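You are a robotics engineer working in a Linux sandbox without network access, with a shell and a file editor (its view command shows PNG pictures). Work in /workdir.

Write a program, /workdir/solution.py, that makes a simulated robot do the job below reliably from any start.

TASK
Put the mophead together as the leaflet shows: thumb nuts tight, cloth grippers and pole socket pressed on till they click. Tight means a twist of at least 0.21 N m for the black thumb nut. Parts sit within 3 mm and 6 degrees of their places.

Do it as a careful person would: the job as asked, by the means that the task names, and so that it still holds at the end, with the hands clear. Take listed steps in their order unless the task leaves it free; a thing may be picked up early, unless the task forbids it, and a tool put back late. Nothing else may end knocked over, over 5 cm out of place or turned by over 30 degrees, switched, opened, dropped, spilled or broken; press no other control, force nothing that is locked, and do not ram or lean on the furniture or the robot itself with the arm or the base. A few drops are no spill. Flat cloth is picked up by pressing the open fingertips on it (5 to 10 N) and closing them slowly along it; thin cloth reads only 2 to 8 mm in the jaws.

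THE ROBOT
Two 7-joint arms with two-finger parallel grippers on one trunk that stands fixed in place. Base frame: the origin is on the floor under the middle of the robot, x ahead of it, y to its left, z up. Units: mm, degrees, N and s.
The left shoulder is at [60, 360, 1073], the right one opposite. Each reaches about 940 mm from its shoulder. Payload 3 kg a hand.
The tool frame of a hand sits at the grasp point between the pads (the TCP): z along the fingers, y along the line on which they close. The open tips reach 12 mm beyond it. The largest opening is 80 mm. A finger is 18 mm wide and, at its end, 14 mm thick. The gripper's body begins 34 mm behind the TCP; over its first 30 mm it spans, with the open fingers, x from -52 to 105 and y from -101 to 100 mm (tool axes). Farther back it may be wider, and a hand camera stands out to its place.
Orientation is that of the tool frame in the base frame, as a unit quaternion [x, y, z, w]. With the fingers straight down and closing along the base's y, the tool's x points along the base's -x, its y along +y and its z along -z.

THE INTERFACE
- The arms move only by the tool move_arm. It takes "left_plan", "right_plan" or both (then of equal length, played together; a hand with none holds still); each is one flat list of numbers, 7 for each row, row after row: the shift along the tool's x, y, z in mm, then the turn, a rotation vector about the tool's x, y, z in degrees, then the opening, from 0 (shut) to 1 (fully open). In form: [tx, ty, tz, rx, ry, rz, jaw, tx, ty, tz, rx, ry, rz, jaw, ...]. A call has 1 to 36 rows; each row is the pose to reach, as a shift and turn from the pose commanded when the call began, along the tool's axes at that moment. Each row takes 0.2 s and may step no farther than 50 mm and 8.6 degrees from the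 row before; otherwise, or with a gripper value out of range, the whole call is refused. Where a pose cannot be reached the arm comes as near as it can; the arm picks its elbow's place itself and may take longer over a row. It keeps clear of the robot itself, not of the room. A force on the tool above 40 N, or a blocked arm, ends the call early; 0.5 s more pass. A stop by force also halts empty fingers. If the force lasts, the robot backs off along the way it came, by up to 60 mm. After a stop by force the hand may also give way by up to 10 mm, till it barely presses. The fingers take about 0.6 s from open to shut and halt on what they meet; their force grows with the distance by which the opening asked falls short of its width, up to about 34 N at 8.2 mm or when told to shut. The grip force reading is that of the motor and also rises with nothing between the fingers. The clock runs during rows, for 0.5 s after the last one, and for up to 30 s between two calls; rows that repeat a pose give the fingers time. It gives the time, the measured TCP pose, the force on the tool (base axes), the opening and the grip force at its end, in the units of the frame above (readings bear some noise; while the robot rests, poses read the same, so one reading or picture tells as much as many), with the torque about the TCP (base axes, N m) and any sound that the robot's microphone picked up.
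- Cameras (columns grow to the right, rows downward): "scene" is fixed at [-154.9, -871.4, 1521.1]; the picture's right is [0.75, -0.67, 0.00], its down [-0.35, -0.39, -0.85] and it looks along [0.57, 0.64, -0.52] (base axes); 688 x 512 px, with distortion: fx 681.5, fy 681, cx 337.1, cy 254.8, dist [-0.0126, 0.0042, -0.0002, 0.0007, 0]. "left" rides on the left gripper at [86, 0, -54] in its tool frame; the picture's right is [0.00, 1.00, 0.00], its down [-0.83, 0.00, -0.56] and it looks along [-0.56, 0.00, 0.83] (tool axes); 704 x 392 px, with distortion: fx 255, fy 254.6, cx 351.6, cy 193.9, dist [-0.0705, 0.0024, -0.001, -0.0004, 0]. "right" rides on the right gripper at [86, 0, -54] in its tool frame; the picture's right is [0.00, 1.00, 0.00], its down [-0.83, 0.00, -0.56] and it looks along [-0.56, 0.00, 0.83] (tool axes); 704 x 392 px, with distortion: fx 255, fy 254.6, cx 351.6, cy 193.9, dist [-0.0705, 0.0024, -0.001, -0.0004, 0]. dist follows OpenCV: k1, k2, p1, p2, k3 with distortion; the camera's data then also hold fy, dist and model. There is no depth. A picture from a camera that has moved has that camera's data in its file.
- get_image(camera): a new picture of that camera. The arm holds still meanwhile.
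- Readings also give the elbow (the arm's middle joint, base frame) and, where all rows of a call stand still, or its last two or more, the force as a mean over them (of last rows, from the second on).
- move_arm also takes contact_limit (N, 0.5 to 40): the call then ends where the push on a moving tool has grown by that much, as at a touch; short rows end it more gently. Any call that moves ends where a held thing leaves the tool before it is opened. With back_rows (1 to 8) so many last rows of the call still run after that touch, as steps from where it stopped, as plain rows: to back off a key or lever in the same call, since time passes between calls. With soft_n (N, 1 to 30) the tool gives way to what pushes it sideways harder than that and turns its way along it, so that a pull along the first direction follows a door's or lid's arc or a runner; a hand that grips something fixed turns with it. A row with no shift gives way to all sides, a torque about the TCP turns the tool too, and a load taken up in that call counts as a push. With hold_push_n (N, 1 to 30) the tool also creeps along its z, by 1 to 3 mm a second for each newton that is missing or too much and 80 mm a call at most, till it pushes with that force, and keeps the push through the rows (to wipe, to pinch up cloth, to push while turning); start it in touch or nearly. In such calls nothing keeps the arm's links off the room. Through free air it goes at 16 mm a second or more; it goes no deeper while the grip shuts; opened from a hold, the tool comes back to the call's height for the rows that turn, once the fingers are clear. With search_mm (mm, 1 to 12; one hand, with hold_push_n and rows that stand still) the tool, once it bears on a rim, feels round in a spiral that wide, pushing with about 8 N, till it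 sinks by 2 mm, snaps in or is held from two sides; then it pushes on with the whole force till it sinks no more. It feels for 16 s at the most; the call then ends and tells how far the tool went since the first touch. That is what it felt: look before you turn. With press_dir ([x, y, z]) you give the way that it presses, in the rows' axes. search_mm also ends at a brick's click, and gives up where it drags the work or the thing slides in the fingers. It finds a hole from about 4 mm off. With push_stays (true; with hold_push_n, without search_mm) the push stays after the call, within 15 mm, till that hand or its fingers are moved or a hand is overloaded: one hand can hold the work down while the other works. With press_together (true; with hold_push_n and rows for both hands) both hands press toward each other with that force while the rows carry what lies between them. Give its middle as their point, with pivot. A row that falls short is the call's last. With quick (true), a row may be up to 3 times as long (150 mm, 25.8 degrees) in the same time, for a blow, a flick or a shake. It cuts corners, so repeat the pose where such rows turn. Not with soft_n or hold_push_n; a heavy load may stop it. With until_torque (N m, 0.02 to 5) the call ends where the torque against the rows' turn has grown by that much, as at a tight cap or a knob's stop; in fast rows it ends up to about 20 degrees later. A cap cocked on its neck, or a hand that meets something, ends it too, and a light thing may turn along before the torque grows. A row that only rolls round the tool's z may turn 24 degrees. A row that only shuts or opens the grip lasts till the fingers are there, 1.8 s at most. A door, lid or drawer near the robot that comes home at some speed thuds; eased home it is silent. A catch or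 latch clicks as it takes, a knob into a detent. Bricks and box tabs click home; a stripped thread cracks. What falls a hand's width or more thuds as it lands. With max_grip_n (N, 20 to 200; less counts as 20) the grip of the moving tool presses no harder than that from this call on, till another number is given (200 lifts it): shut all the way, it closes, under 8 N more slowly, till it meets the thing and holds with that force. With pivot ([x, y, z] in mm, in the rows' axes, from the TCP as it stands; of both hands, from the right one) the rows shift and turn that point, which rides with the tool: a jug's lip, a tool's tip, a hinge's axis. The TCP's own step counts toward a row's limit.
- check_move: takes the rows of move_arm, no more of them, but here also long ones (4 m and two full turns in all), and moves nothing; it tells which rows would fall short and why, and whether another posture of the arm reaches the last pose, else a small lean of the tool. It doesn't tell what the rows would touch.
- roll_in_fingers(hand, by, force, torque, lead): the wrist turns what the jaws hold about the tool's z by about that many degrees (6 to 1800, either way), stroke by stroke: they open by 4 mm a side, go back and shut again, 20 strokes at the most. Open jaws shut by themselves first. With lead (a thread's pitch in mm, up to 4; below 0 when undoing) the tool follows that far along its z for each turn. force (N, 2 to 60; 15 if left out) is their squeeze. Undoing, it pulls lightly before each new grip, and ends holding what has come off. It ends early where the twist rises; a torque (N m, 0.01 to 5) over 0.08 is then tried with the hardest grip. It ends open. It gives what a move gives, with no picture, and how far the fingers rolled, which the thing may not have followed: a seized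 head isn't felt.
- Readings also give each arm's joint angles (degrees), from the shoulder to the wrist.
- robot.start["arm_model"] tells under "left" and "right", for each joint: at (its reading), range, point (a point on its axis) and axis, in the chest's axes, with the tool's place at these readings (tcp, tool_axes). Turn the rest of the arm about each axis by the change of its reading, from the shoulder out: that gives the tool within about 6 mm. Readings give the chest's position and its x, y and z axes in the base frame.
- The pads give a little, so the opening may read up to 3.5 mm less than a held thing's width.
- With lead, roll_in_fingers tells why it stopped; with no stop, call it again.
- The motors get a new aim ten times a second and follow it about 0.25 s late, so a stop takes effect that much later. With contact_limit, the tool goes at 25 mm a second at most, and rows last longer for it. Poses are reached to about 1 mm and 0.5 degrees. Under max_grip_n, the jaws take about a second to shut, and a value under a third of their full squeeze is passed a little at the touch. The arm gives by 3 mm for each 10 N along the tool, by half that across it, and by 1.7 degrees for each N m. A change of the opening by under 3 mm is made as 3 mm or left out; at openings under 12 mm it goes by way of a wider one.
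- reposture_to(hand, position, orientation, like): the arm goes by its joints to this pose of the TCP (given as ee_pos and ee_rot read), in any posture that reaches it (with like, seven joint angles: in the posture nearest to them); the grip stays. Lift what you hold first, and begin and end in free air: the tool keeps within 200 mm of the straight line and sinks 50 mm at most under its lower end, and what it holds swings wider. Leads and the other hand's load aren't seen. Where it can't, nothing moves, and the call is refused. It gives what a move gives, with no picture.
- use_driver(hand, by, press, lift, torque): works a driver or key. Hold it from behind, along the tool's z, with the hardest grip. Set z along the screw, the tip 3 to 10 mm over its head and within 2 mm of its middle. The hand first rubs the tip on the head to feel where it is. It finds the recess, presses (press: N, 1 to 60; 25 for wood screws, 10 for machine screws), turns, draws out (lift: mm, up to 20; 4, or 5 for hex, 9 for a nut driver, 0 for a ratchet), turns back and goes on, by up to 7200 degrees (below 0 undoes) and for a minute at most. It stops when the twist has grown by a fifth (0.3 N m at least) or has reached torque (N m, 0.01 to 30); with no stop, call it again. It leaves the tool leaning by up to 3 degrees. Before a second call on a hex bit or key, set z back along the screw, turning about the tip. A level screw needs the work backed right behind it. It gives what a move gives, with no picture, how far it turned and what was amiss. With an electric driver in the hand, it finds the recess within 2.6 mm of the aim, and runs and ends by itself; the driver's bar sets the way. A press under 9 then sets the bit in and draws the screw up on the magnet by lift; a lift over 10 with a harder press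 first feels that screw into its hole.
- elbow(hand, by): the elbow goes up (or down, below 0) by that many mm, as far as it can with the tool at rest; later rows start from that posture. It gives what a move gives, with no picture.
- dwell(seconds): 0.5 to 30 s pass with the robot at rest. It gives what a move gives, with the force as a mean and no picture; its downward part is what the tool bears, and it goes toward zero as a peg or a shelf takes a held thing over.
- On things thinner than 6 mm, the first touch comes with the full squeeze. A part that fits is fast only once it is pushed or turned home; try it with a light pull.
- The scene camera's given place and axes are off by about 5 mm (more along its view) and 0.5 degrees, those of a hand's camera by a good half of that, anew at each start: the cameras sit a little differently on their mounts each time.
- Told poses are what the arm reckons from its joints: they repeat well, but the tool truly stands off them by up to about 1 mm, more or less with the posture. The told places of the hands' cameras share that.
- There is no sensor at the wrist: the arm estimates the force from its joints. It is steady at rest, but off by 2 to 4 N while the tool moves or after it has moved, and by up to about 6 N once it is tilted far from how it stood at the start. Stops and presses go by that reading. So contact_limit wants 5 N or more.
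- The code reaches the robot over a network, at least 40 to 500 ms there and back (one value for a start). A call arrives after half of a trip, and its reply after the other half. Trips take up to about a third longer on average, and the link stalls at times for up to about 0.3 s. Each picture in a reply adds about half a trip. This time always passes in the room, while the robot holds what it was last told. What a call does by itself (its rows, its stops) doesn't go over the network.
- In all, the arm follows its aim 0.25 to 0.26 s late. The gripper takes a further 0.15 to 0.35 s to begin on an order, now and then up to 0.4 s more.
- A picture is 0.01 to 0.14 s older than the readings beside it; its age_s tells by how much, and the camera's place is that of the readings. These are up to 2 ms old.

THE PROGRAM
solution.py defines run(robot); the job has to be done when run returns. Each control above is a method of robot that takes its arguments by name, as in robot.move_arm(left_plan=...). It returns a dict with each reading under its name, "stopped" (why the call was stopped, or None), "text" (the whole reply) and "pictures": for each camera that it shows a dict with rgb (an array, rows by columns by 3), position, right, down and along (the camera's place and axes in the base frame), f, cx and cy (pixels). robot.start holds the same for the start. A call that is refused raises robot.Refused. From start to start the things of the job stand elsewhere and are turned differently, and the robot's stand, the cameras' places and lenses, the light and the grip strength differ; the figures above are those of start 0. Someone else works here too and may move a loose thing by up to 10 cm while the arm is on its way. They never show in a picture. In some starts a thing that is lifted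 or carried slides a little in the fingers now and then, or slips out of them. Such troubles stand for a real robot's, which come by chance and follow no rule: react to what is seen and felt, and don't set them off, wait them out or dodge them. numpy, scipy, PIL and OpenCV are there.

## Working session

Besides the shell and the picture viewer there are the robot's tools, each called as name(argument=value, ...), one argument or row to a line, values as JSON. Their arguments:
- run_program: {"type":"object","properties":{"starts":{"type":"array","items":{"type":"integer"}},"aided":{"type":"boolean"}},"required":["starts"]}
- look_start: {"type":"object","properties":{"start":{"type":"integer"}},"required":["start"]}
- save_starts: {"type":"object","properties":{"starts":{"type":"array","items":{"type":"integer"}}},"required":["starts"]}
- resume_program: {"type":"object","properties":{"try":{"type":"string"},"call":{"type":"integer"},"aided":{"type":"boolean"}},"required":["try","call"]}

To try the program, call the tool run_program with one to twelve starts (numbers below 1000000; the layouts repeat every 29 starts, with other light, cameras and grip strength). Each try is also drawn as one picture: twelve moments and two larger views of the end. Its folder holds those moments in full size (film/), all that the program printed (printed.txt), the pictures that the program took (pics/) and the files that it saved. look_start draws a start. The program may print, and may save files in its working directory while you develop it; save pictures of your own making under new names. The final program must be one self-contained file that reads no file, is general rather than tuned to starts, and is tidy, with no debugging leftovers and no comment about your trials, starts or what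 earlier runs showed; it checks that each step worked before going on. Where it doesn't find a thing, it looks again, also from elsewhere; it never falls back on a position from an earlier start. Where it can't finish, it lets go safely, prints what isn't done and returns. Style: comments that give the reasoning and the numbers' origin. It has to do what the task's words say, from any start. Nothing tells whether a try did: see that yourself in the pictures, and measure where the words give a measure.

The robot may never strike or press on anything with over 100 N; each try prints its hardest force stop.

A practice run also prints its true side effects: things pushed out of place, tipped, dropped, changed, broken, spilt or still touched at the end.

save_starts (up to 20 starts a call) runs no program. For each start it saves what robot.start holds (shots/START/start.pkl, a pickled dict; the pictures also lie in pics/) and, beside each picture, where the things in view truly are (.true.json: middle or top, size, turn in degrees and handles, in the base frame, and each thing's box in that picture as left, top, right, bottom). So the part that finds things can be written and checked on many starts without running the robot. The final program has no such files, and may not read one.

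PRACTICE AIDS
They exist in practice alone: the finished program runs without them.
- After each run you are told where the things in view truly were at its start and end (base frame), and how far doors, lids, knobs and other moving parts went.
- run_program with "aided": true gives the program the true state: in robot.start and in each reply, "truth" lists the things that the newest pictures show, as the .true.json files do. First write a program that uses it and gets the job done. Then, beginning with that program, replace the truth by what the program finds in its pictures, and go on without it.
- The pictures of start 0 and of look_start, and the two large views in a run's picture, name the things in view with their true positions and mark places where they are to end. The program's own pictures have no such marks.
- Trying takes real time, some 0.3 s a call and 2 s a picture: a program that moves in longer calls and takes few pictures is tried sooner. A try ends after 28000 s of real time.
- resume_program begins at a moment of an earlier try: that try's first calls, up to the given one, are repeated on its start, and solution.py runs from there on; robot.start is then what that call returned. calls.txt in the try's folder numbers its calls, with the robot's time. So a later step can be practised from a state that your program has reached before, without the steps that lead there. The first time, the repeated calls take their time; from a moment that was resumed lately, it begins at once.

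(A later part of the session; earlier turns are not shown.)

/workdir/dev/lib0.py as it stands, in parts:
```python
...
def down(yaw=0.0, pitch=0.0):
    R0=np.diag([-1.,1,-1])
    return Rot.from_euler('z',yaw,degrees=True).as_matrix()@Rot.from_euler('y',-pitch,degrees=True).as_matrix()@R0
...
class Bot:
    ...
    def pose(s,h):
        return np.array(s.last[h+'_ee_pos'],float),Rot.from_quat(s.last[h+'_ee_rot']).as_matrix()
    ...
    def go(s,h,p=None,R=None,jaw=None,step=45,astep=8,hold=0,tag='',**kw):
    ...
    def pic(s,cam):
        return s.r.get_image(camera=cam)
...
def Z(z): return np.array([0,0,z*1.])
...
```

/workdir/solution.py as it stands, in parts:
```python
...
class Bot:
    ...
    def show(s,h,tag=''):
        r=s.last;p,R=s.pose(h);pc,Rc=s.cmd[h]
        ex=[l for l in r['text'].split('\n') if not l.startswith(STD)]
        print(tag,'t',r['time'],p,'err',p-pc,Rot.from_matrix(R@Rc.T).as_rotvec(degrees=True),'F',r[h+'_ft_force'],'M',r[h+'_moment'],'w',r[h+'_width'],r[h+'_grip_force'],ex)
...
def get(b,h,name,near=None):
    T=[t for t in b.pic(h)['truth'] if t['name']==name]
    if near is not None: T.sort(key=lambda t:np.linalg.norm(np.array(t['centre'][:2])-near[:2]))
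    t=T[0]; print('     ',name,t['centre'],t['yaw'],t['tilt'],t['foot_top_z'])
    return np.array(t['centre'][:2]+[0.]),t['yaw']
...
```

resume_program(
  try="007_start0",
  call=111,
  aided=true,
)

```text
start 0: the program ran to its end; ended at 171 s after 18 calls; force stops 0; side effects: none; picture: runs/008_start0/film.png
truly, at the start (base frame, mm): mop frame middle [603.0, -53.0, 764.0], turned -92.0 degrees; swivel post middle [662.0, 137.0, 768.0], turned -131.0 degrees; keeper plate middle [465.0, -43.0, 756.0], turned -93.0 degrees; yellow marker ring middle [687.0, -255.0, 746.0], turned -149.0 degrees; pole socket middle [553.0, -245.0, 754.0], turned -173.0 degrees; black thumb nut middle [408.0, -55.0, 746.0], turned -4.0 degrees; black thumb nut middle [399.0, -200.0, 746.0], turned 49.0 degrees; cloth gripper middle [567.0, 191.0, 748.0], turned -66.0 degrees; cloth gripper middle [459.0, 93.0, 748.0], turned -115.0 degrees; cloth gripper middle [506.0, 253.0, 748.0], turned -97.0 degrees; cloth gripper middle [404.0, 112.0, 748.0], turned -9.0 degrees; new filter middle [650.0, 290.0, 770.0], turned -90.0 degrees; wooden rest middle [465.0, -43.0, 746.0], turned -93.0 degrees; vacuum motor unit middle [730.0, 400.0, 808.0], turned -90.0 degrees; scrap tray middle [760.0, 255.0, 755.0], turned -90.0 degrees; mophead leaflet middle [837.0, -63.0, 873.0], turned -88.0 degrees
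truly, at the end (base frame, mm): mop frame middle [600.0, -57.0, 764.0], turned -91.0 degrees; swivel post middle [601.0, -56.0, 783.0], turned -91.0 degrees; keeper plate middle [541.0, -54.0, 755.0], turned -85.0 degrees; yellow marker ring middle [687.0, -255.0, 746.0], turned -149.0 degrees; pole socket middle [553.0, -245.0, 754.0], turned -173.0 degrees; black thumb nut middle [408.0, -55.0, 746.0], turned -4.0 degrees; black thumb nut middle [399.0, -200.0, 746.0], turned 49.0 degrees; cloth gripper middle [628.0, 46.0, 756.0], turned -65.0 degrees; cloth gripper middle [624.0, -160.0, 756.0], turned -114.0 degrees; cloth gripper middle [576.0, 47.0, 756.0], turned -97.0 degrees; cloth gripper middle [573.0, -159.0, 757.0], turned -12.0 degrees; wooden rest middle [465.0, -43.0, 746.0], turned -93.0 degrees; mophead leaflet middle [837.0, -63.0, 873.0], turned -88.0 degrees; new filter middle [650.0, 290.0, 770.0], turned -90.0 degrees; vacuum motor unit middle [730.0, 400.0, 808.0], turned -90.0 degrees; scrap tray middle [760.0, 255.0, 755.0], turned -90.0 degrees
roll t 157.4 [ 600.1 -105.5  829.8] err [-0.1 -0.1  0. ] [0. 0. 0.] F [1.9, 1.8, -0.7] M [-0.34, 0.12, 0.0] w 0.0 26.4 ['fingers rolled: 0.0', 'strokes: 0', 'stopped: the jaws are shut, and hold nothing']
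      black thumb nut [408.0, -55.0, 746.0] -4.0 0 [740.0, 752.0]
      mop frame [600.0, -57.0, 764.0] -91.0 0 [740.0, 788.0]
[17.2, 29.4, 7.9, 116.9, -6.6, 33.9, 29.4]
roll t 160.1 [ 600.1 -105.4  829.8] err [-0.1  0.   0. ] [0. 0. 0.] F [2.0, 1.7, -0.8] M [-0.36, 0.13, -0.01] w 0.0 27.0 ['fingers rolled: 0.0', 'strokes: 0', 'stopped: the jaws are shut, and hold nothing']
      black thumb nut [408.0, -55.0, 746.0] -4.0 0 [740.0, 752.0]
      mop frame [600.0, -57.0, 764.0] -91.0 0 [740.0, 788.0]
[17.2, 29.4, 7.9, 116.9, -6.6, 33.9, 29.4]
roll t 162.7 [ 600.1 -105.5  829.8] err [-0.1 -0.1  0. ] [0. 0. 0.] F [2.0, 1.8, -0.7] M [-0.34, 0.11, -0.01] w 0.0 26.0 ['fingers rolled: 0.0', 'strokes: 0', 'stopped: the jaws are shut, and hold nothing']
      black thumb nut [408.0, -55.0, 746.0] -4.0 0 [740.0, 752.0]
      mop frame [600.0, -57.0, 764.0] -91.0 0 [740.0, 788.0]
[17.2, 29.4, 7.9, 116.9, -6.6, 33.9, 29.4]
roll t 165.3 [ 600.1 -105.5  829.8] err [-0.1 -0.1  0. ] [0. 0. 0.] F [1.9, 1.8, -0.6] M [-0.34, 0.11, 0.0] w 0.0 26.4 ['fingers rolled: 0.0', 'strokes: 0', 'stopped: the jaws are shut, and hold nothing']
      black thumb nut [408.0, -55.0, 746.0] -4.0 0 [740.0, 752.0]
      mop frame [600.0, -57.0, 764.0] -91.0 0 [740.0, 788.0]
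[17.2, 29.4, 7.9, 116.9, -6.6, 33.9, 29.4]
roll t 168.0 [ 600.1 -105.4  829.8] err [-0.1  0.   0. ] [0. 0. 0.] F [2.0, 1.7, -0.5] M [-0.32, 0.13, 0.03] w 0.0 26.2 ['fingers rolled: 0.0', 'strokes: 0', 'stopped: the jaws are shut, and hold nothing']
      black thumb nut [408.0, -55.0, 746.0] -4.0 0 [740.0, 752.0]
      mop frame [600.0, -57.0, 764.0] -91.0 0 [740.0, 788.0]
[17.2, 29.4, 7.9, 116.9, -6.6, 33.9, 29.4]
roll t 170.6 [ 600.1 -105.5  829.8] err [-0.1 -0.1  0. ] [0. 0. 0.] F [1.8, 1.7, -0.7] M [-0.35, 0.1, 0.01] w 0.0 26.5 ['fingers rolled: 0.0', 'strokes: 0', 'stopped: the jaws are shut, and hold nothing']
      black thumb nut [408.0, -55.0, 746.0] -4.0 0 [740.0, 752.0]
      mop frame [600.0, -57.0, 764.0] -91.0 0 [740.0, 788.0]
[17.2, 29.4, 7.9, 116.9, -6.6, 33.9, 29.4]
```

View /workdir/runs/008_start0/film.png

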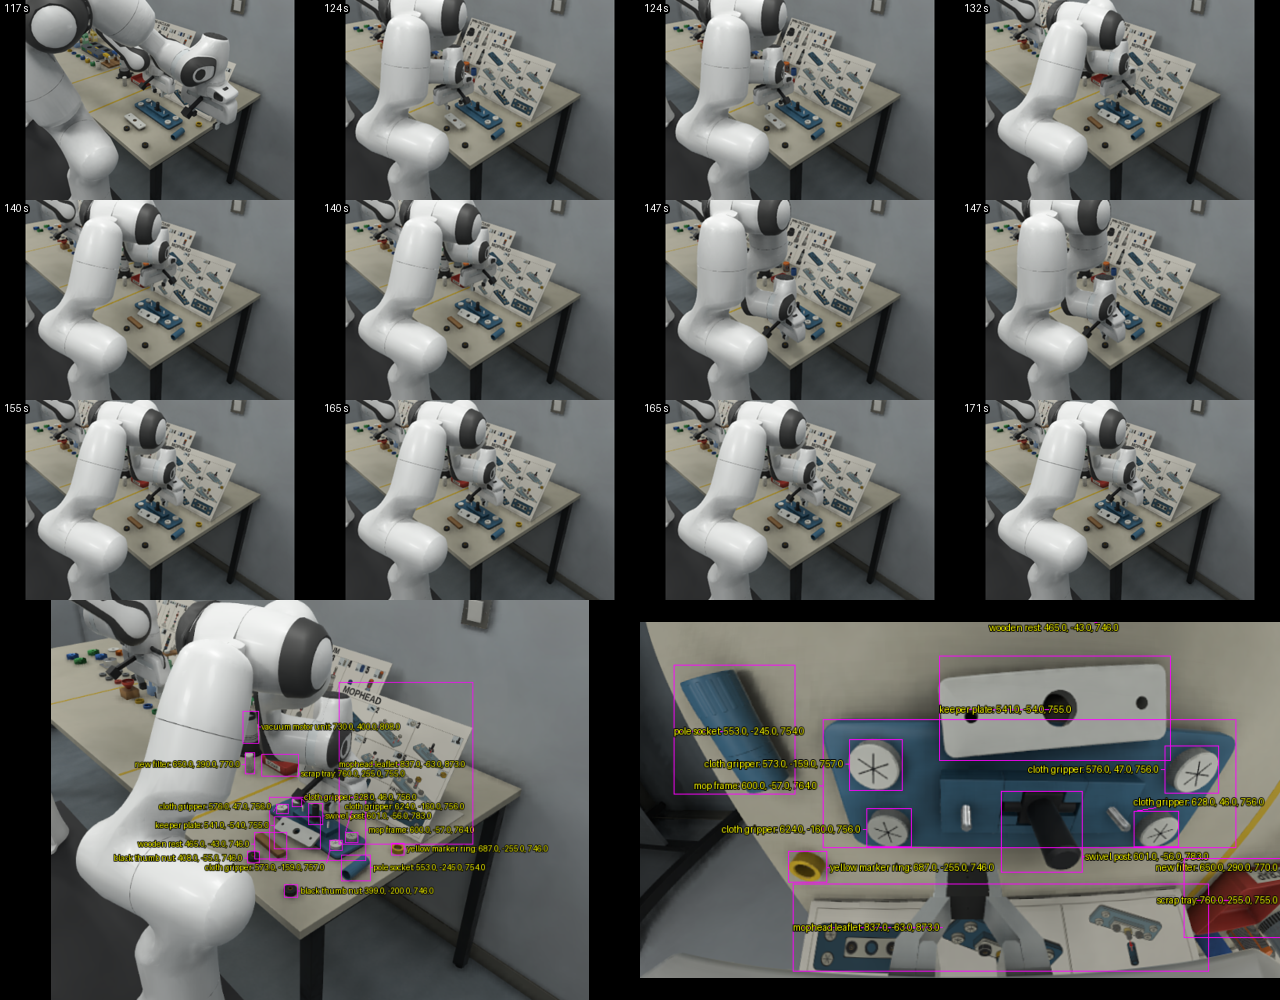

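```bash
cd /workdir; diff runs/007_start0/calls.txt runs/008_start0/calls.txt | head -50; ls runs/008_start0/pics | head -50; head -c 1500 runs/007_start0/printed.txt
```

```text
88,111c88,129
< 88 131.5 s move_arm
< 89 131.7 s get_image
< 90 133.0 s move_arm
< 91 133.2 s get_image
< 92 135.5 s move_arm
< 93 135.6 s get_image
< 94 138.4 s move_arm
< 95 138.5 s get_image
< 96 139.7 s move_arm
< 97 141.2 s move_arm
< 98 141.3 s get_image
< 99 144.4 s move_arm
< 100 146.3 s move_arm
< 101 146.5 s get_image
< 102 148.3 s move_arm
< 103 148.5 s get_image
< 104 149.9 s move_arm
< 105 150.2 s get_image
< 106 151.9 s move_arm
< 107 152.1 s get_image
< 108 153.4 s move_arm
< 109 153.6 s get_image
< 110 156.0 s move_arm
< 111 156.2 s get_image
---
> 88 131.7 s move_arm
> 89 131.9 s get_image
> 90 133.2 s move_arm
> 91 133.4 s get_image
> 92 135.1 s move_arm
> 93 135.2 s get_image
> 94 136.5 s move_arm
> 95 136.6 s get_image
> 96 138.2 s move_arm
> 97 139.6 s move_arm
> 98 139.8 s get_image
> 99 142.9 s move_arm
> 100 144.8 s move_arm
> 101 144.9 s get_image
> 102 147.0 s move_arm
> 103 147.2 s get_image
> 104 148.5 s move_arm
> 105 148.7 s get_image
> 106 150.4 s move_arm
> 107 150.6 s get_image
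> 108 151.9 s move_arm
> 109 152.1 s get_image
> 110 155.0 s move_arm
> 111 155.2 s get_image
136_right.json
136_right.png
138_right.json
138_right.png
139_right.json
139_right.png
141_right.json
141_right.png
142_right.json
142_right.png
144_right.json
144_right.png
145_right.json
145_right.png
148_right.json
148_right.png
149_right.json
149_right.png
151_right.json
151_right.png
152_right.json
152_right.png
154_right.json
154_right.png
155_right.json
155_right.png
 t 120.1 [ 449.   449.6 1001.5] err [-1.  -0.4  1.5] [-0.23  0.46  0.  ] F [1.1, -0.2, -1.4] M [-0.13, 0.15, -0.17] w 80.1 0.1 []
 t 123.7 [466.5 -44.  850.4] err [ 1.5 -1.   0.4] [ 0.16 -0.   -0.08] F [0.3, 0.7, 0.1] M [-0.15, -0.07, -0.04] w 60.0 0.1 []
 t 126.5 [465.8 -42.5 766. ] err [0.8 0.5 1. ] [ 0.16 -0.   -0.08] F [0.6, 1.4, 0.2] M [-0.35, 0.05, -0.04] w 60.0 0.0 []
grip t 128.5 [465.7 -42.7 765.8] err [0.7 0.3 0.8] [ 0.16 -0.   -0.08] F [0.6, 1.4, 0.3] M [-0.34, 0.07, -0.04] w 41.1 34.1 []
 t 129.8 [464.8 -43.4 850.4] err [-0.2 -0.4  0.4] [ 0.    0.16 -0.08] F [-0.5, -0.9, -1.2] M [-0.13, -0.05, -0.05] w 41.1 34.1 []
      mop frame [600.0, -57.0, 764.0] -91.0 0 [740.0, 788.0]
 t 131.5 [601.1 -56.9 850.8] err [ 1.1 -0.2  0.8] [-0.16  0.   -0.19] F [1.3, -0.3, -1.2] M [-0.18, 0.07, 0.04] w 41.1 33.9 []
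      keeper plate [601.0, -58.0, 841.0] -91.0 0 [837.0, 845.0]
 t 133.0 [600.7 -57.1 828. ] err [ 0.7 -0.4  0. ] [-0.16  0.   -0.11] F [0.1, 0.8, -1.5] M [-0.25, -0.07, 0.03] w 41.1 34.1 []
      keeper plate [601.0, -58.0, 819.0] -91.0 0 [814.0, 823.0]
touch t 135.5 [600.4 -56.5 805.3] err [0.4 0.2 0.3] [-0.16  0.   -0.19] F [0.6, 0.1, -1.8] M [-0.21, 0.09, 0.11] w 41.1 33.7 []
      keeper plate [601.0, -58.0, 796.0] -91.0 0 [791.0, 800.0]
touch t 138.4 [600.4 -56.9 782.6] err [ 0.4 -0.2  8.6] [-0.16  0.   -0.11] F [0.7, 0.1, -0.8] M [-0.14, 0.02, 0.03] w 41.1 34.4 ["stopped in row 10 (right hand): the force on the tool changed by as much as was asked; the commanded
```

```bash
cd /workdir; cp runs/007_start0/solution.py solution.py; cat >> solution.py <<'EOF'
    for i in range(5):
        b.last=robot.roll_in_fingers(hand=h,by=360,lead=1.5,torque=0.3)
        b.show(h,'roll');get(b,h,'black thumb nut',S);get(b,h,'mop frame')
        print(b.last['right_joint angles'])
EOF
```

```text
(no output)
```

resume_program(
  try="006_start0",
  call=78,
  aided=true,
)

```text
start 0: the program ran to its end; ended at 305 s after 48 calls; force stops 0; side effects: none; picture: runs/009_start0/film.png
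truly, at the start (base frame, mm): mop frame middle [603.0, -53.0, 764.0], turned -92.0 degrees; swivel post middle [662.0, 137.0, 768.0], turned -131.0 degrees; keeper plate middle [465.0, -43.0, 756.0], turned -93.0 degrees; yellow marker ring middle [687.0, -255.0, 746.0], turned -149.0 degrees; pole socket middle [553.0, -245.0, 754.0], turned -173.0 degrees; black thumb nut middle [408.0, -55.0, 746.0], turned -4.0 degrees; black thumb nut middle [399.0, -200.0, 746.0], turned 49.0 degrees; cloth gripper middle [567.0, 191.0, 748.0], turned -66.0 degrees; cloth gripper middle [459.0, 93.0, 748.0], turned -115.0 degrees; cloth gripper middle [506.0, 253.0, 748.0], turned -97.0 degrees; cloth gripper middle [404.0, 112.0, 748.0], turned -9.0 degrees; new filter middle [650.0, 290.0, 770.0], turned -90.0 degrees; wooden rest middle [465.0, -43.0, 746.0], turned -93.0 degrees; vacuum motor unit middle [730.0, 400.0, 808.0], turned -90.0 degrees; scrap tray middle [760.0, 255.0, 755.0], turned -90.0 degrees; mophead leaflet middle [837.0, -63.0, 873.0], turned -88.0 degrees
truly, at the end (base frame, mm): mop frame middle [601.0, -61.0, 764.0], turned -94.0 degrees; swivel post middle [601.0, -61.0, 783.0], turned -94.0 degrees; keeper plate middle [601.0, -61.0, 773.0], turned -94.0 degrees; yellow marker ring middle [687.0, -255.0, 746.0], turned -149.0 degrees; pole socket middle [553.0, -245.0, 754.0], turned -173.0 degrees; black thumb nut middle [408.0, -55.0, 746.0], turned -4.0 degrees; black thumb nut middle [598.0, -109.0, 784.0], turned 43.0 degrees; cloth gripper middle [633.0, 40.0, 756.0], turned -68.0 degrees; cloth gripper middle [620.0, -166.0, 756.0], turned -116.0 degrees; cloth gripper middle [582.0, 43.0, 756.0], turned -99.0 degrees; cloth gripper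 middle [568.0, -162.0, 757.0], turned -15.0 degrees; wooden rest middle [465.0, -43.0, 746.0], turned -93.0 degrees; mophead leaflet middle [837.0, -63.0, 873.0], turned -88.0 degrees; new filter middle [650.0, 290.0, 770.0], turned -90.0 degrees; vacuum motor unit middle [730.0, 400.0, 808.0], turned -90.0 degrees; scrap tray middle [760.0, 255.0, 755.0], turned -90.0 degrees
 -57.0, 764.0] -91.0 0 [740.0, 788.0]
 t 151.2 [ 599.5 -105.3  850.2] err [ 0.34 -0.31  0.2 ] [ 0.   -0.11  0.34] F [1.0, 0.2, -1.2] M [-0.22, -0.03, 0.04] w 26.5 34.1 []
      black thumb nut [599.0, -105.0, 842.0] 48.0 0 [836.0, 848.0]
 t 152.8 [ 599.5 -105.5  811.9] err [ 0.34 -0.51 -0.1 ] [ 0.   -0.11  0.34] F [1.6, -0.4, 0.4] M [-0.05, 0.16, 0.03] w 26.5 34.1 []
      black thumb nut [599.0, -105.0, 804.0] 48.0 0 [798.0, 810.0]
touch t 155.5 [ 599.1 -105.4  796.6] err [-0.06 -0.41  6.6 ] [ 0.   -0.11  0.34] F [2.9, 1.2, -1.1] M [-0.25, 0.23, 0.04] w 26.5 34.5 ["stopped in row 9 (right hand): the force on the tool changed by as much as was asked; the commanded pose now lies on the row's line, as far along as the tool got"]
      black thumb nut [599.0, -105.0, 789.0] 48.0 0 [783.0, 795.0]
roll t 184.4 [ 598.7 -106.2  795.5] err [-0.4 -0.8 -1.1] [ 0.69  0.23 -0.46] F [0.2, 2.8, 0.1] M [-0.47, 0.04, 0.05] w 41.8 0.0 ['fingers rolled: 360.0', 'strokes: 4']
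      black thumb nut [599.0, -106.0, 788.0] 48.0 0 [782.0, 794.0]
      mop frame [599.0, -58.0, 764.0] -91.0 0 [740.0, 788.0]
[24.7, 33.2, 0.5, 116.6, 0.9, 30.0, 24.5]
roll t 214.7 [ 597.9 -106.7  794.7] err [-1.2 -1.3 -1.9] [ 1.15  0.12 -0.92] F [2.2, 0.4, -2.2] M [-0.23, 0.24, -0.02] w 41.7 0.0 ['fingers rolled: 360.0', 'strokes: 4']
      black thumb nut [598.0, -106.0, 787.0] 47.0 0 [781.0, 793.0]
      mop frame [599.0, -58.0, 764.0] -91.0 0 [740.0, 788.0]
[24.0, 33.1, 1.1, 117.0, 1.0, 29.4, 24.6]
roll t 244.2 [ 598.1 -107.8  794.7] err [-1.  -2.4 -1.9] [ 2.06 -0.22 -1.37] F [2.7, 0.9, -2.5] M [-0.18, 0.24, 0.02] w 41.7 0.1 ['fingers rolled: 360.0', 'strokes: 4']
      black thumb nut [598.0, -107.0, 786.0] 45.0 0 [780.0, 792.0]
      mop frame [599.0, -59.0, 764.0] -91.0 0 [740.0, 788.0]
[22.8, 33.0, 2.1, 117.5, 1.3, 28.3, 24.5]
roll t 274.2 [ 598.6 -108.8  795. ] err [-0.5 -3.4 -1.6] [ 2.75  0.24 -1.6 ] F [3.0, 1.3, -0.6] M [-0.25, 0.25, -0.05] w 41.7 0.1 ['fingers rolled: 360.0', 'strokes: 4']
      black thumb nut [598.0, -109.0, 785.0] 44.0 0 [779.0, 791.0]
      mop frame [600.0, -61.0, 764.0] -93.0 0 [740.0, 788.0]
[21.3, 33.0, 3.3, 117.5, 1.6, 28.5, 23.9]
roll t 304.5 [ 597.5 -109.8  794.6] err [-1.6 -4.4 -2. ] [ 3.56 -0.22 -1.49] F [1.0, 0.3, -0.2] M [-0.16, 0.04, 0.04] w 41.8 0.0 ['fingers rolled: 360.0', 'strokes: 4']
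      black thumb nut [598.0, -109.0, 784.0] 43.0 0 [778.0, 790.0]
      mop frame [601.0, -61.0, 764.0] -94.0 0 [740.0, 788.0]
[20.4, 32.8, 4.1, 118.3, 1.9, 27.3, 23.2]
```

```bash
cd /workdir; tail -1 runs/009_start0/calls.txt; cat dev/lib0.py > solution.py; cat >> solution.py <<'EOF'
def run(robot):
    b=Bot(robot)
    h='right'; b.jaw[h]=.5
    b.go(h,b.cmd[h][0]+Z(50),hold=2); b.cmd[h]=b.pose(h)
    S,_=get(b,h,'black thumb nut',np.array([600,-105]))
    b.go(h,S+Z(840),down(150),astep=8)
    b.go(h,S+Z(792),step=20,hold=1,jaw=.48)
    for i in range(5):
        b.go(h,jaw=0,tag='grip')
        for k in range(6):
            b.go(h,R=down(150-20*(k+1)),astep=5,hold=2,until_torque=.3,tag='turn')
            if b.last['stopped']: break
        get(b,h,'black thumb nut',S);get(b,h,'mop frame')
        b.go(h,jaw=.48,tag='open')
        b.go(h,S+Z(792),R=down(150),tag='back')
EOF
```

```text
126 304.9 s get_image
```

resume_program(
  try="009_start0",
  call=126,
  aided=true,
)

```text
start 0: the program ran to its end; ended at 399 s after 54 calls; force stops 0; side effects: none; picture: runs/010_start0/film.png
truly, at the start (base frame, mm): mop frame middle [603.0, -53.0, 764.0], turned -92.0 degrees; swivel post middle [662.0, 137.0, 768.0], turned -131.0 degrees; keeper plate middle [465.0, -43.0, 756.0], turned -93.0 degrees; yellow marker ring middle [687.0, -255.0, 746.0], turned -149.0 degrees; pole socket middle [553.0, -245.0, 754.0], turned -173.0 degrees; black thumb nut middle [408.0, -55.0, 746.0], turned -4.0 degrees; black thumb nut middle [399.0, -200.0, 746.0], turned 49.0 degrees; cloth gripper middle [567.0, 191.0, 748.0], turned -66.0 degrees; cloth gripper middle [459.0, 93.0, 748.0], turned -115.0 degrees; cloth gripper middle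 [506.0, 253.0, 748.0], turned -97.0 degrees; cloth gripper middle [404.0, 112.0, 748.0], turned -9.0 degrees; new filter middle [650.0, 290.0, 770.0], turned -90.0 degrees; wooden rest middle [465.0, -43.0, 746.0], turned -93.0 degrees; vacuum motor unit middle [730.0, 400.0, 808.0], turned -90.0 degrees; scrap tray middle [760.0, 255.0, 755.0], turned -90.0 degrees; mophead leaflet middle [837.0, -63.0, 873.0], turned -88.0 degrees
truly, at the end (base frame, mm): mop frame middle [631.0, -108.0, 764.0], turned 158.0 degrees; swivel post middle [632.0, -108.0, 783.0], turned 159.0 degrees; keeper plate middle [632.0, -108.0, 773.0], turned 158.0 degrees; yellow marker ring middle [687.0, -255.0, 746.0], turned -149.0 degrees; pole socket middle [553.0, -245.0, 754.0], turned -173.0 degrees; black thumb nut middle [408.0, -55.0, 746.0], turned -4.0 degrees; black thumb nut middle [587.0, -90.0, 783.0], turned -74.0 degrees; cloth gripper middle [717.0, -170.0, 756.0], turned -176.0 degrees; cloth gripper middle [526.0, -94.0, 756.0], turned 136.0 degrees; cloth gripper middle [737.0, -122.0, 756.0], turned 153.0 degrees; cloth gripper middle [545.0, -46.0, 757.0], turned -122.0 degrees; wooden rest middle [465.0, -43.0, 746.0], turned -93.0 degrees; mophead leaflet middle [886.0, -72.0, 873.0], turned -89.0 degrees; new filter middle [650.0, 290.0, 770.0], turned -90.0 degrees; dosing cup middle [655.0, 595.0, 768.0], turned -90.0 degrees; vacuum motor unit middle [730.0, 400.0, 808.0], turned -90.0 degrees
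0.02, -0.01] w 26.5 33.9 []
      black thumb nut [598.0, -110.0, 783.0] 44.0 0 [777.0, 789.0]
      mop frame [604.0, -62.0, 764.0] -97.0 0 [740.0, 788.0]
open t 368.0 [ 598.  -109.9  792. ] err [0.  0.1 0. ] [0.22 0.06 0.13] F [0.9, 0.4, -0.3] M [-0.03, 0.05, -0.07] w 38.4 0.0 []
back t 371.9 [ 597.7 -109.6  792.5] err [-0.3  0.4  0.5] [-0.08  0.14  0.09] F [0.9, 0.8, 1.2] M [-0.18, 0.15, -0.06] w 38.4 0.0 []
grip t 373.1 [ 597.8 -109.7  792.6] err [-0.2  0.3  0.6] [ 0.06  0.22 -0.02] F [1.0, 0.7, 1.0] M [-0.23, 0.11, -0.14] w 26.4 34.4 []
turn t 374.8 [ 598.  -109.9  792.6] err [0.  0.1 0.6] [0.2  0.16 9.76] F [-0.4, -1.4, 4.0] M [-0.27, 0.15, -0.11] w 26.4 34.1 ['stopped in row 3 (right hand): the torque grew by the amount asked; the commanded pose is now the measured one']
      black thumb nut [598.0, -110.0, 783.0] 34.0 0 [777.0, 789.0]
      mop frame [610.0, -63.0, 764.0] -104.0 0 [740.0, 788.0]
open t 376.5 [ 598.  -109.8  792.6] err [0.  0.1 0. ] [ 0.   -0.    0.11] F [0.6, -0.4, 1.7] M [-0.07, 0.07, 0.04] w 38.4 0.1 []
back t 377.6 [ 599.  -110.5  792.3] err [ 1.  -0.5  0.3] [ 0.14  0.08 -0.02] F [3.4, -1.3, 2.0] M [-0.08, 0.22, -0.07] w 38.2 0.1 []
grip t 379.0 [ 597.9 -109.7  792.6] err [-0.1  0.3  0.6] [-0.06 -0.22  0.45] F [1.8, -0.9, -0.2] M [0.01, 0.06, -0.05] w 27.0 33.6 []
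turn t 382.3 [ 597.7 -109.6  792.5] err [-0.3  0.4  0.5] [-0.15 -0.31  0.56] F [0.2, 1.4, -0.3] M [0.06, -0.16, 0.13] w 26.9 34.1 []
turn t 385.1 [ 597.  -110.   792.5] err [-1.   0.   0.5] [0.07 0.09 0.78] F [-1.6, -1.2, -0.8] M [0.19, -0.19, 0.22] w 26.5 33.9 []
turn t 387.6 [ 597.5 -109.9  792.4] err [-0.5  0.1  0.4] [0.   0.16 0.81] F [-2.7, -1.4, -0.3] M [-0.06, -0.01, 0.23] w 26.5 34.1 []
turn t 389.4 [ 598.  -110.2  792.3] err [ 0.  -0.2  0.3] [-0.04  0.25  0.62] F [0.0, -0.7, 0.7] M [-0.07, 0.26, -0.04] w 26.5 34.0 []
turn t 391.3 [ 597.9 -110.1  792.2] err [-0.1 -0.1  0.2] [0.06 0.15 0.41] F [1.7, 0.3, 0.6] M [-0.06, 0.14, -0.06] w 26.5 33.7 []
turn t 393.3 [ 597.7 -109.5  792.2] err [-0.3  0.5  0.2] [0.08 0.14 0.6 ] F [-0.6, 1.5, -1.0] M [-0.24, -0.07, -0.01] w 26.5 33.8 []
      black thumb nut [600.0, -108.0, 783.0] -71.0 0 [777.0, 789.0]
      mop frame [645.0, -124.0, 764.0] 161.0 0 [740.0, 788.0]
open t 395.1 [ 597.8 -109.5  792.3] err [-0.2  0.5  0.3] [0.08 0.14 0.6 ] F [0.3, 0.7, -0.9] M [-0.18, 0.01, -0.04] w 38.4 0.1 []
back t 399.0 [ 597.9 -109.9  791.9] err [-0.1  0.1 -0.1] [ 0.22 -0.06  0.45] F [0.5, 0.4, 1.9] M [-0.15, 0.02, 0.07] w 38.6 0.3 []
```

```bash
cd /workdir; cut -c1-260 runs/010_start0/printed.txt
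```

```text
 t 306.8 [ 598.9 -110.3  843.8] err [ 0.3  0.3 -0.1] [0. 0. 0.] F [0.6, 0.4, -2.4] M [-0.17, 0.04, -0.08] w 41.7 0.1 []
      black thumb nut [598.0, -110.0, 784.0] 43.0 0 [778.0, 790.0]
 t 311.5 [ 598.  -109.3  840.6] err [0.  0.7 0.6] [0.17 0.19 0.09] F [-0.2, 1.3, -0.5] M [-0.19, -0.02, -0.06] w 41.7 0.1 []
 t 312.9 [ 597.9 -109.4  792.5] err [-0.1  0.6  0.5] [ 0.17  0.19 -0.13] F [2.1, 1.0, -3.3] M [-0.31, 0.13, -0.04] w 38.8 0.1 []
grip t 314.2 [ 597.9 -109.5  792.5] err [-0.1  0.5  0.5] [ 0.17  0.19 -0.02] F [2.0, 0.2, -3.1] M [-0.28, 0.14, -0.02] w 26.5 33.3 []
turn t 316.7 [ 598.  -109.4  792.5] err [0.  0.6 0.5] [ 0.2   0.16 -0.16] F [0.0, 1.6, 0.0] M [-0.25, -0.02, 0.02] w 26.5 34.1 []
turn t 318.7 [ 597.5 -109.7  792.4] err [-0.5  0.3  0.4] [ 0.23  0.12 -0.05] F [-0.5, 1.7, 1.1] M [-0.34, -0.07, 0.01] w 26.5 34.0 []
turn t 320.8 [ 597.6 -109.7  792.4] err [-0.4  0.3  0.4] [ 0.32 -0.    0.16] F [2.5, 2.2, -1.6] M [-0.42, 0.18, -0.06] w 26.5 33.8 []
turn t 322.6 [ 597.7 -109.8  792.3] err [-0.3  0.2  0.3] [ 0.23 -0.12 -0.11] F [1.6, 1.0, -0.5] M [-0.25, 0.25, -0.03] w 26.5 34.1 []
turn t 324.5 [ 597.8 -109.9  792.3] err [-0.2  0.1  0.3] [ 0.2  -0.16  0.05] F [1.8, -0.4, -0.5] M [-0.02, 0.1, -0.06] w 26.5 34.2 []
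turn t 326.5 [ 598.1 -110.   791.9] err [ 0.1  0.  -0.1] [ 0.06 -0.22  0.02] F [-0.1, 0.1, -0.9] M [-0.02, -0.01, -0.05] w 26.5 33.9 []
      black thumb nut [598.0, -110.0, 784.0] -76.0 0 [778.0, 790.0]
      mop frame [598.0, -62.0, 764.0] -90.0 0 [740.0, 788.0]
open t 328.3 [ 598.1 -110.   791.9] err [ 0.1  0.  -0.1] [ 0.06 -0.22  0.02] F [0.0, 0.0, -1.0] M [-0.01, -0.01, 0.0] w 38.4 0.0 []
back t 332.1 [ 598.3 -109.5  792.4] err [0.3 0.5 0.4] [-0.03 -0.11 -0.27] F [-0.9, 1.3, 0.1] M [-0.26, -0.07, -0.06] w 38.4 0.1 []
grip t 333.2 [ 598.2 -109.7  792.4] err [0.2 0.3 0.4] [ 0.08 -0.14 -0.27] F [-0.6, 0.7, 0.0] M [-0.25, -0.07, -0.06] w 26.5 33.9 []
turn t 335.2 [ 598.2 -109.8  792.3] err [0.2 0.2 0.3] [-0.05 -0.1  -0.05] F [0.0, 1.6, -1.6] M [-0.27, 0.05, -0.08] w 26.5 34.2 []
turn t 337.3 [ 598.2 -109.9  792.3] err [0.2 0.1 0.3] [ 0.23  0.12 -0.3 ] F [0.4, 2.0, 0.9] M [-0.37, 0.04, -0.06] w 26.4 33.8 []
turn t 339.3 [ 598.1 -109.9  792.2] err [0.1 0.1 0.2] [ 0.16 -0.   -0.32] F [-0.2, 2.0, 0.6] M [-0.31, 0.04, 0.03] w 26.4 33.7 []
turn t 341.2 [ 598.1 -109.9  792.2] err [0.1 0.1 0.2] [ 0.13 -0.19 -0.11] F [2.1, 0.8, 0.1] M [-0.2, 0.4, -0.02] w 26.4 33.6 []
turn t 343.1 [ 598.  -109.9  792.1] err [0.  0.1 0.1] [ 0.05 -0.1  -0.31] F [0.0, 0.2, -0.2] M [-0.22, 0.02, 0.07] w 26.4 33.9 []
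turn t 345.1 [ 598.  -109.8  792.1] err [0.  0.2 0.1] [-0.08 -0.14 -0.09] F [1.1, 0.6, -0.8] M [-0.3, 0.21, -0.07] w 26.4 34.2 []
      black thumb nut [598.0, -110.0, 783.0] 164.0 0 [777.0, 789.0]
      mop frame [598.0, -62.0, 764.0] -90.0 0 [740.0, 788.0]
open t 346.8 [ 598.  -109.8  792.1] err [0.  0.2 0.1] [-0.08 -0.14 -0.09] F [1.2, 0.7, -0.9] M [-0.3, 0.2, -0.09] w 38.4 0.2 []
back t 350.7 [ 598.2 -109.6  792. ] err [0.2 0.4 0. ] [-0.08  0.14  0.09] F [2.0, -0.3, -0.8] M [-0.07, 0.23, -0.01] w 38.4 0.1 []
grip t 351.9 [ 598.3 -109.7  792.2] err [0.3 0.3 0.2] [-0.08  0.14 -0.13] F [1.9, -0.7, -0.6] M [-0.07, 0.22, 0.01] w 26.5 33.6 []
turn t 354.0 [ 598.3 -109.8  792.1] err [0.3 0.2 0.1] [-0.06  0.15 -0.05] F [2.4, -1.0, 0.3] M [-0.04, 0.22, -0.12] w 26.5 34.0 []
turn t 357.2 [ 598.2 -109.8  792. ] err [0.2 0.2 0. ] [ 0.04  0.25 -0.05] F [1.8, 0.7, -1.1] M [-0.33, 0.15, 0.06] w 26.5 34.4 []
turn t 359.3 [ 598.2 -109.9  792. ] err [0.2 0.1 0. ] [ 0.08  0.24 -0.32] F [1.5, -0.5, 0.5] M [-0.06, 0.08, -0.1] w 26.5 33.9 []
turn t 361.6 [ 598.1 -109.9  791.9] err [ 0.1  0.1 -0.1] [ 0.19  0.13 -0.11] F [1.7, 0.6, 2.1] M [-0.28, 0.1, -0.09] w 26.5 33.9 []
turn t 364.2 [ 598.  -109.9  791.9] err [ 0.   0.1 -0.1] [0.21 0.1  0.05] F [0.5, 0.0, 0.3] M [-0.27, -0.01, 0.03] w 26.5 34.3 []
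turn t 366.3 [ 598.  -110.   792.1] err [0.  0.  0.1] [ 0.14 -0.08  0.02] F [0.3, -0.1, -0.4] M [-0.03, 0.02, -0.01] w 26.5 33.9 []
      black thumb nut [598.0, -110.0, 783.0] 44.0 0 [777.0, 789.0]
      mop frame [604.0, -62.0, 764.0] -97.0 0 [740.0, 788.0]
open t 368.0 [ 598.  -109.9  792. ] err [0.  0.1 0. ] [0.22 0.06 0.13] F [0.9, 0.4, -0.3] M [-0.03, 0.05, -0.07] w 38.4 0.0 []
back t 371.9 [ 597.7 -109.6  792.5] err [-0.3  0.4  0.5] [-0.08  0.14  0.09] F [0.9, 0.8, 1.2] M [-0.18, 0.15, -0.06] w 38.4 0.0 []
grip t 373.1 [ 597.8 -109.7  792.6] err [-0.2  0.3  0.6] [ 0.06  0.22 -0.02] F [1.0, 0.7, 1.0] M [-0.23, 0.11, -0.14] w 26.4 34.4 []
turn t 374.8 [ 598.  -109.9  792.6] err [0.  0.1 0.6] [0.2  0.16 9.76] F [-0.4, -1.4, 4.0] M [-0.27, 0.15, -0.11] w 26.4 34.1 ['stopped in row 3 (right hand): the torque grew by the amount asked; the commanded pose is now the measured one']
      black thumb nut [598.0, -110.0, 783.0] 34.0 0 [777.0, 789.0]
      mop frame [610.0, -63.0, 764.0] -104.0 0 [740.0, 788.0]
open t 376.5 [ 598.  -109.8  792.6] err [0.  0.1 0. ] [ 0.   -0.    0.11] F [0.6, -0.4, 1.7] M [-0.07, 0.07, 0.04] w 38.4 0.1 []
back t 377.6 [ 599.  -110.5  792.3] err [ 1.  -0.5  0.3] [ 0.14  0.08 -0.02] F [3.4, -1.3, 2.0] M [-0.08, 0.22, -0.07] w 38.2 0.1 []
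grip t 379.0 [ 597.9 -109.7  792.6] err [-0.1  0.3  0.6] [-0.06 -0.22  0.45] F [1.8, -0.9, -0.2] M [0.01, 0.06, -0.05] w 27.0 33.6 []
turn t 382.3 [ 597.7 -109.6  792.5] err [-0.3  0.4  0.5] [-0.15 -0.31  0.56] F [0.2, 1.4, -0.3] M [0.06, -0.16, 0.13] w 26.9 34.1 []
turn t 385.1 [ 597.  -110.   792.5] err [-1.   0.   0.5] [0.07 0.09 0.78] F [-1.6, -1.2, -0.8] M [0.19, -0.19, 0.22] w 26.5 33.9 []
turn t 387.6 [ 597.5 -109.9  792.4] err [-0.5  0.1  0.4] [0.   0.16 0.81] F [-2.7, -1.4, -0.3] M [-0.06, -0.01, 0.23] w 26.5 34.1 []
turn t 389.4 [ 598.  -110.2  792.3] err [ 0.  -0.2  0.3] [-0.04  0.25  0.62] F [0.0, -0.7, 0.7] M [-0.07, 0.26, -0.04] w 26.5 34.0 []
turn t 391.3 [ 597.9 -110.1  792.2] err [-0.1 -0.1  0.2] [0.06 0.15 0.41] F [1.7, 0.3, 0.6] M [-0.06, 0.14, -0.06] w 26.5 33.7 []
turn t 393.3 [ 597.7 -109.5  792.2] err [-0.3  0.5  0.2] [0.08 0.14 0.6 ] F [-0.6, 1.5, -1.0] M [-0.24, -0.07, -0.01] w 26.5 33.8 []
      black thumb nut [600.0, -108.0, 783.0] -71.0 0 [777.0, 789.0]
      mop frame [645.0, -124.0, 764.0] 161.0 0 [740.0, 788.0]
open t 395.1 [ 597.8 -109.5  792.3] err [-0.2  0.5  0.3] [0.08 0.14 0.6 ] F [0.3, 0.7, -0.9] M [-0.18, 0.01, -0.04] w 38.4 0.1 []
back t 399.0 [ 597.9 -109.9  791.9] err [-0.1  0.1 -0.1] [ 0.22 -0.06  0.45] F [0.5, 0.4, 1.9] M [-0.15, 0.02, 0.07] w 38.6 0.3 []
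```

```bash
cd /workdir; grep -n "346.8\|350.7" runs/010_start0/calls.txt; cat dev/lib0.py > solution.py; cat >> solution.py <<'EOF'
def run(robot):
    b=Bot(robot)
    h='right'; b.jaw[h]=.48
    S=np.array([598,-110,0.])
    H=np.array([598,-62+124,0.])
    R=down(-90,25)
    b.go('left',H+[0,60,900],R,jaw=0)
    b.go('left',H+[0,5,785],R,step=20)
    b.go('left',H+[0,5,760],R,step=3,contact_limit=6,tag='touch')
    b.go('left',hold=6,hold_push_n=15,push_stays=True,press_dir=list(R.T@[0,0,-1.]),tag='hold')
    b.pic('left');b.pic('scene')
    for i in range(3):
        b.go(h,jaw=0,tag='grip')
        for k in range(12 if i<2 else 6):
            b.go(h,R=down(150-10*(k+1)),astep=5,hold=2,tag='turn')
            if i>0 or k>7: get(b,h,'black thumb nut',S)
            if b.last['stopped']: break
        get(b,h,'mop frame')
        b.show('left')
        b.go(h,jaw=.48,tag='open')
        b.go(h,S+Z(792),R=down(150),tag='back')
    b.last=robot.roll_in_fingers(hand=h,by=60,lead=1,torque=0.35)
    b.show(h,'roll');get(b,h,'black thumb nut',S);get(b,h,'mop frame')
EOF
```

```text
151:151 346.8 s move_arm
152:152 350.7 s move_arm
```

resume_program(
  try="010_start0",
  call=152,
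  aided=true,
)

```text
start 0: the program ran to its end; ended at 446 s after 73 calls; force stops 0; side effects: mh frame is still touched; picture: runs/011_start0/film.png
truly, at the start (base frame, mm): mop frame middle [603.0, -53.0, 764.0], turned -92.0 degrees; swivel post middle [662.0, 137.0, 768.0], turned -131.0 degrees; keeper plate middle [465.0, -43.0, 756.0], turned -93.0 degrees; yellow marker ring middle [687.0, -255.0, 746.0], turned -149.0 degrees; pole socket middle [553.0, -245.0, 754.0], turned -173.0 degrees; black thumb nut middle [408.0, -55.0, 746.0], turned -4.0 degrees; black thumb nut middle [399.0, -200.0, 746.0], turned 49.0 degrees; cloth gripper middle [567.0, 191.0, 748.0], turned -66.0 degrees; cloth gripper middle [459.0, 93.0, 748.0], turned -115.0 degrees; cloth gripper middle [506.0, 253.0, 748.0], turned -97.0 degrees; cloth gripper middle [404.0, 112.0, 748.0], turned -9.0 degrees; new filter middle [650.0, 290.0, 770.0], turned -90.0 degrees; wooden rest middle [465.0, -43.0, 746.0], turned -93.0 degrees; vacuum motor unit middle [730.0, 400.0, 808.0], turned -90.0 degrees; scrap tray middle [760.0, 255.0, 755.0], turned -90.0 degrees; mophead leaflet middle [837.0, -63.0, 873.0], turned -88.0 degrees
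truly, at the end (base frame, mm): mop frame middle [598.0, -62.0, 764.0], turned -91.0 degrees; swivel post middle [598.0, -62.0, 783.0], turned -90.0 degrees; keeper plate middle [598.0, -62.0, 773.0], turned -91.0 degrees; yellow marker ring middle [687.0, -255.0, 746.0], turned -149.0 degrees; pole socket middle [553.0, -245.0, 754.0], turned -173.0 degrees; black thumb nut middle [408.0, -55.0, 746.0], turned -4.0 degrees; black thumb nut middle [597.0, -110.0, 783.0], turned 37.0 degrees; cloth gripper middle [625.0, 40.0, 756.0], turned -65.0 degrees; cloth gripper middle [623.0, -166.0, 756.0], turned -113.0 degrees; cloth gripper middle [573.0, 41.0, 756.0], turned -96.0 degrees; cloth gripper middle [571.0, -165.0, 757.0], turned -12.0 degrees; wooden rest middle [465.0, -43.0, 746.0], turned -93.0 degrees; new filter middle [650.0, 290.0, 770.0], turned -90.0 degrees; mophead leaflet middle [837.0, -63.0, 873.0], turned -88.0 degrees; scrap tray middle [760.0, 255.0, 755.0], turned -90.0 degrees; foam sleeve middle [880.0, 290.0, 762.0], turned -90.0 degrees
.4  0. ] [ 0.    0.12 -0.19] F [-4.4, 1.1, 15.9] M [0.13, 0.19, 0.0] w 0.0 25.9 []
open t 410.9 [ 597.  -110.1  793.1] err [-1.  -0.1  1.1] [ 0.    0.   -0.34] F [0.6, -1.5, 0.1] M [-0.02, 0.01, 0.03] w 38.8 0.2 []
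back t 414.8 [ 597.8 -109.7  792.5] err [-0.2  0.3  0.5] [-0.11  0.03 -0.02] F [1.9, -0.3, 1.7] M [-0.11, 0.2, 0.01] w 38.8 0.1 []
grip t 416.0 [ 598.1 -110.6  793.1] err [ 0.1 -0.6  1.1] [ 0.    0.   -0.13] F [2.4, -1.0, 1.3] M [-0.4, 0.38, 0.01] w 26.9 33.6 []
turn t 417.7 [ 597.6 -110.1  792.9] err [-0.4 -0.1  0.9] [-0.08 -0.22  0.48] F [2.8, 1.0, 3.7] M [-0.32, 0.44, 0.37] w 26.5 34.7 []
      black thumb nut [597.0, -110.0, 783.0] 37.0 0 [777.0, 789.0]
turn t 419.4 [ 597.4 -110.   792.8] err [-0.6  0.   0.8] [-0.1  -0.21  0.46] F [0.5, 2.3, 0.4] M [-0.33, 0.31, 0.38] w 27.0 33.9 []
      black thumb nut [597.0, -110.0, 783.0] 37.0 0 [777.0, 789.0]
turn t 421.3 [ 597.7 -110.8  792.8] err [-0.3 -0.8  0.8] [-0.21 -0.14  0.16] F [-1.4, -1.7, -0.1] M [-0.16, -0.05, 0.23] w 26.9 33.9 []
      black thumb nut [597.0, -110.0, 783.0] 37.0 0 [777.0, 789.0]
turn t 423.0 [ 597.5 -110.6  792.8] err [-0.5 -0.6  0.8] [-0.32 -0.06  0.52] F [-1.1, -1.9, -1.2] M [-0.19, -0.07, 0.27] w 26.5 34.0 []
      black thumb nut [597.0, -110.0, 783.0] 37.0 0 [777.0, 789.0]
turn t 424.7 [ 597.2 -109.7  792.7] err [-0.8  0.3  0.7] [-0.32 -0.03  0.55] F [-1.7, 0.1, -0.1] M [-0.31, -0.04, 0.3] w 27.0 34.4 []
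      black thumb nut [597.0, -110.0, 783.0] 37.0 0 [777.0, 789.0]
turn t 426.6 [ 597.4 -110.1  792.7] err [-0.6 -0.1  0.7] [-0.16  0.    0.  ] F [1.2, -0.2, -0.8] M [-0.32, 0.47, 0.14] w 26.9 34.4 []
      black thumb nut [598.0, -110.0, 783.0] 37.0 0 [777.0, 789.0]
      mop frame [598.0, -62.0, 764.0] -91.0 0 [740.0, 788.0]
 t 426.6 [597.7  66.2 769.1] err [ 0.2 -0.5  0. ] [ 0.    0.12 -0.19] F [-4.6, 1.5, 15.8] M [0.18, 0.21, -0.04] w 0.0 26.2 []
open t 428.3 [ 597.4 -110.   792.1] err [-0.6  0.   0.1] [-0.16  0.   -0.08] F [2.2, 1.1, -1.0] M [-0.22, 0.25, -0.07] w 38.8 0.0 []
back t 430.6 [ 598.  -110.1  792.8] err [ 0.  -0.1  0.8] [-0.03 -0.11 -0.13] F [-1.4, -0.2, -1.3] M [-0.08, -0.19, 0.01] w 38.8 0.1 []
roll t 445.7 [ 596.6 -109.9  793.2] err [-1.4  0.1  1.2] [ 0.08 -0.14 -9.88] F [0.8, -1.9, -0.1] M [0.14, 0.15, -0.03] w 42.7 0.1 ['fingers rolled: 47.0', 'strokes: 2', 'stopped: the twist at the wrist rose to the torque asked for']
      black thumb nut [597.0, -110.0, 783.0] 37.0 0 [777.0, 789.0]
      mop frame [598.0, -62.0, 764.0] -91.0 0 [740.0, 788.0]
```

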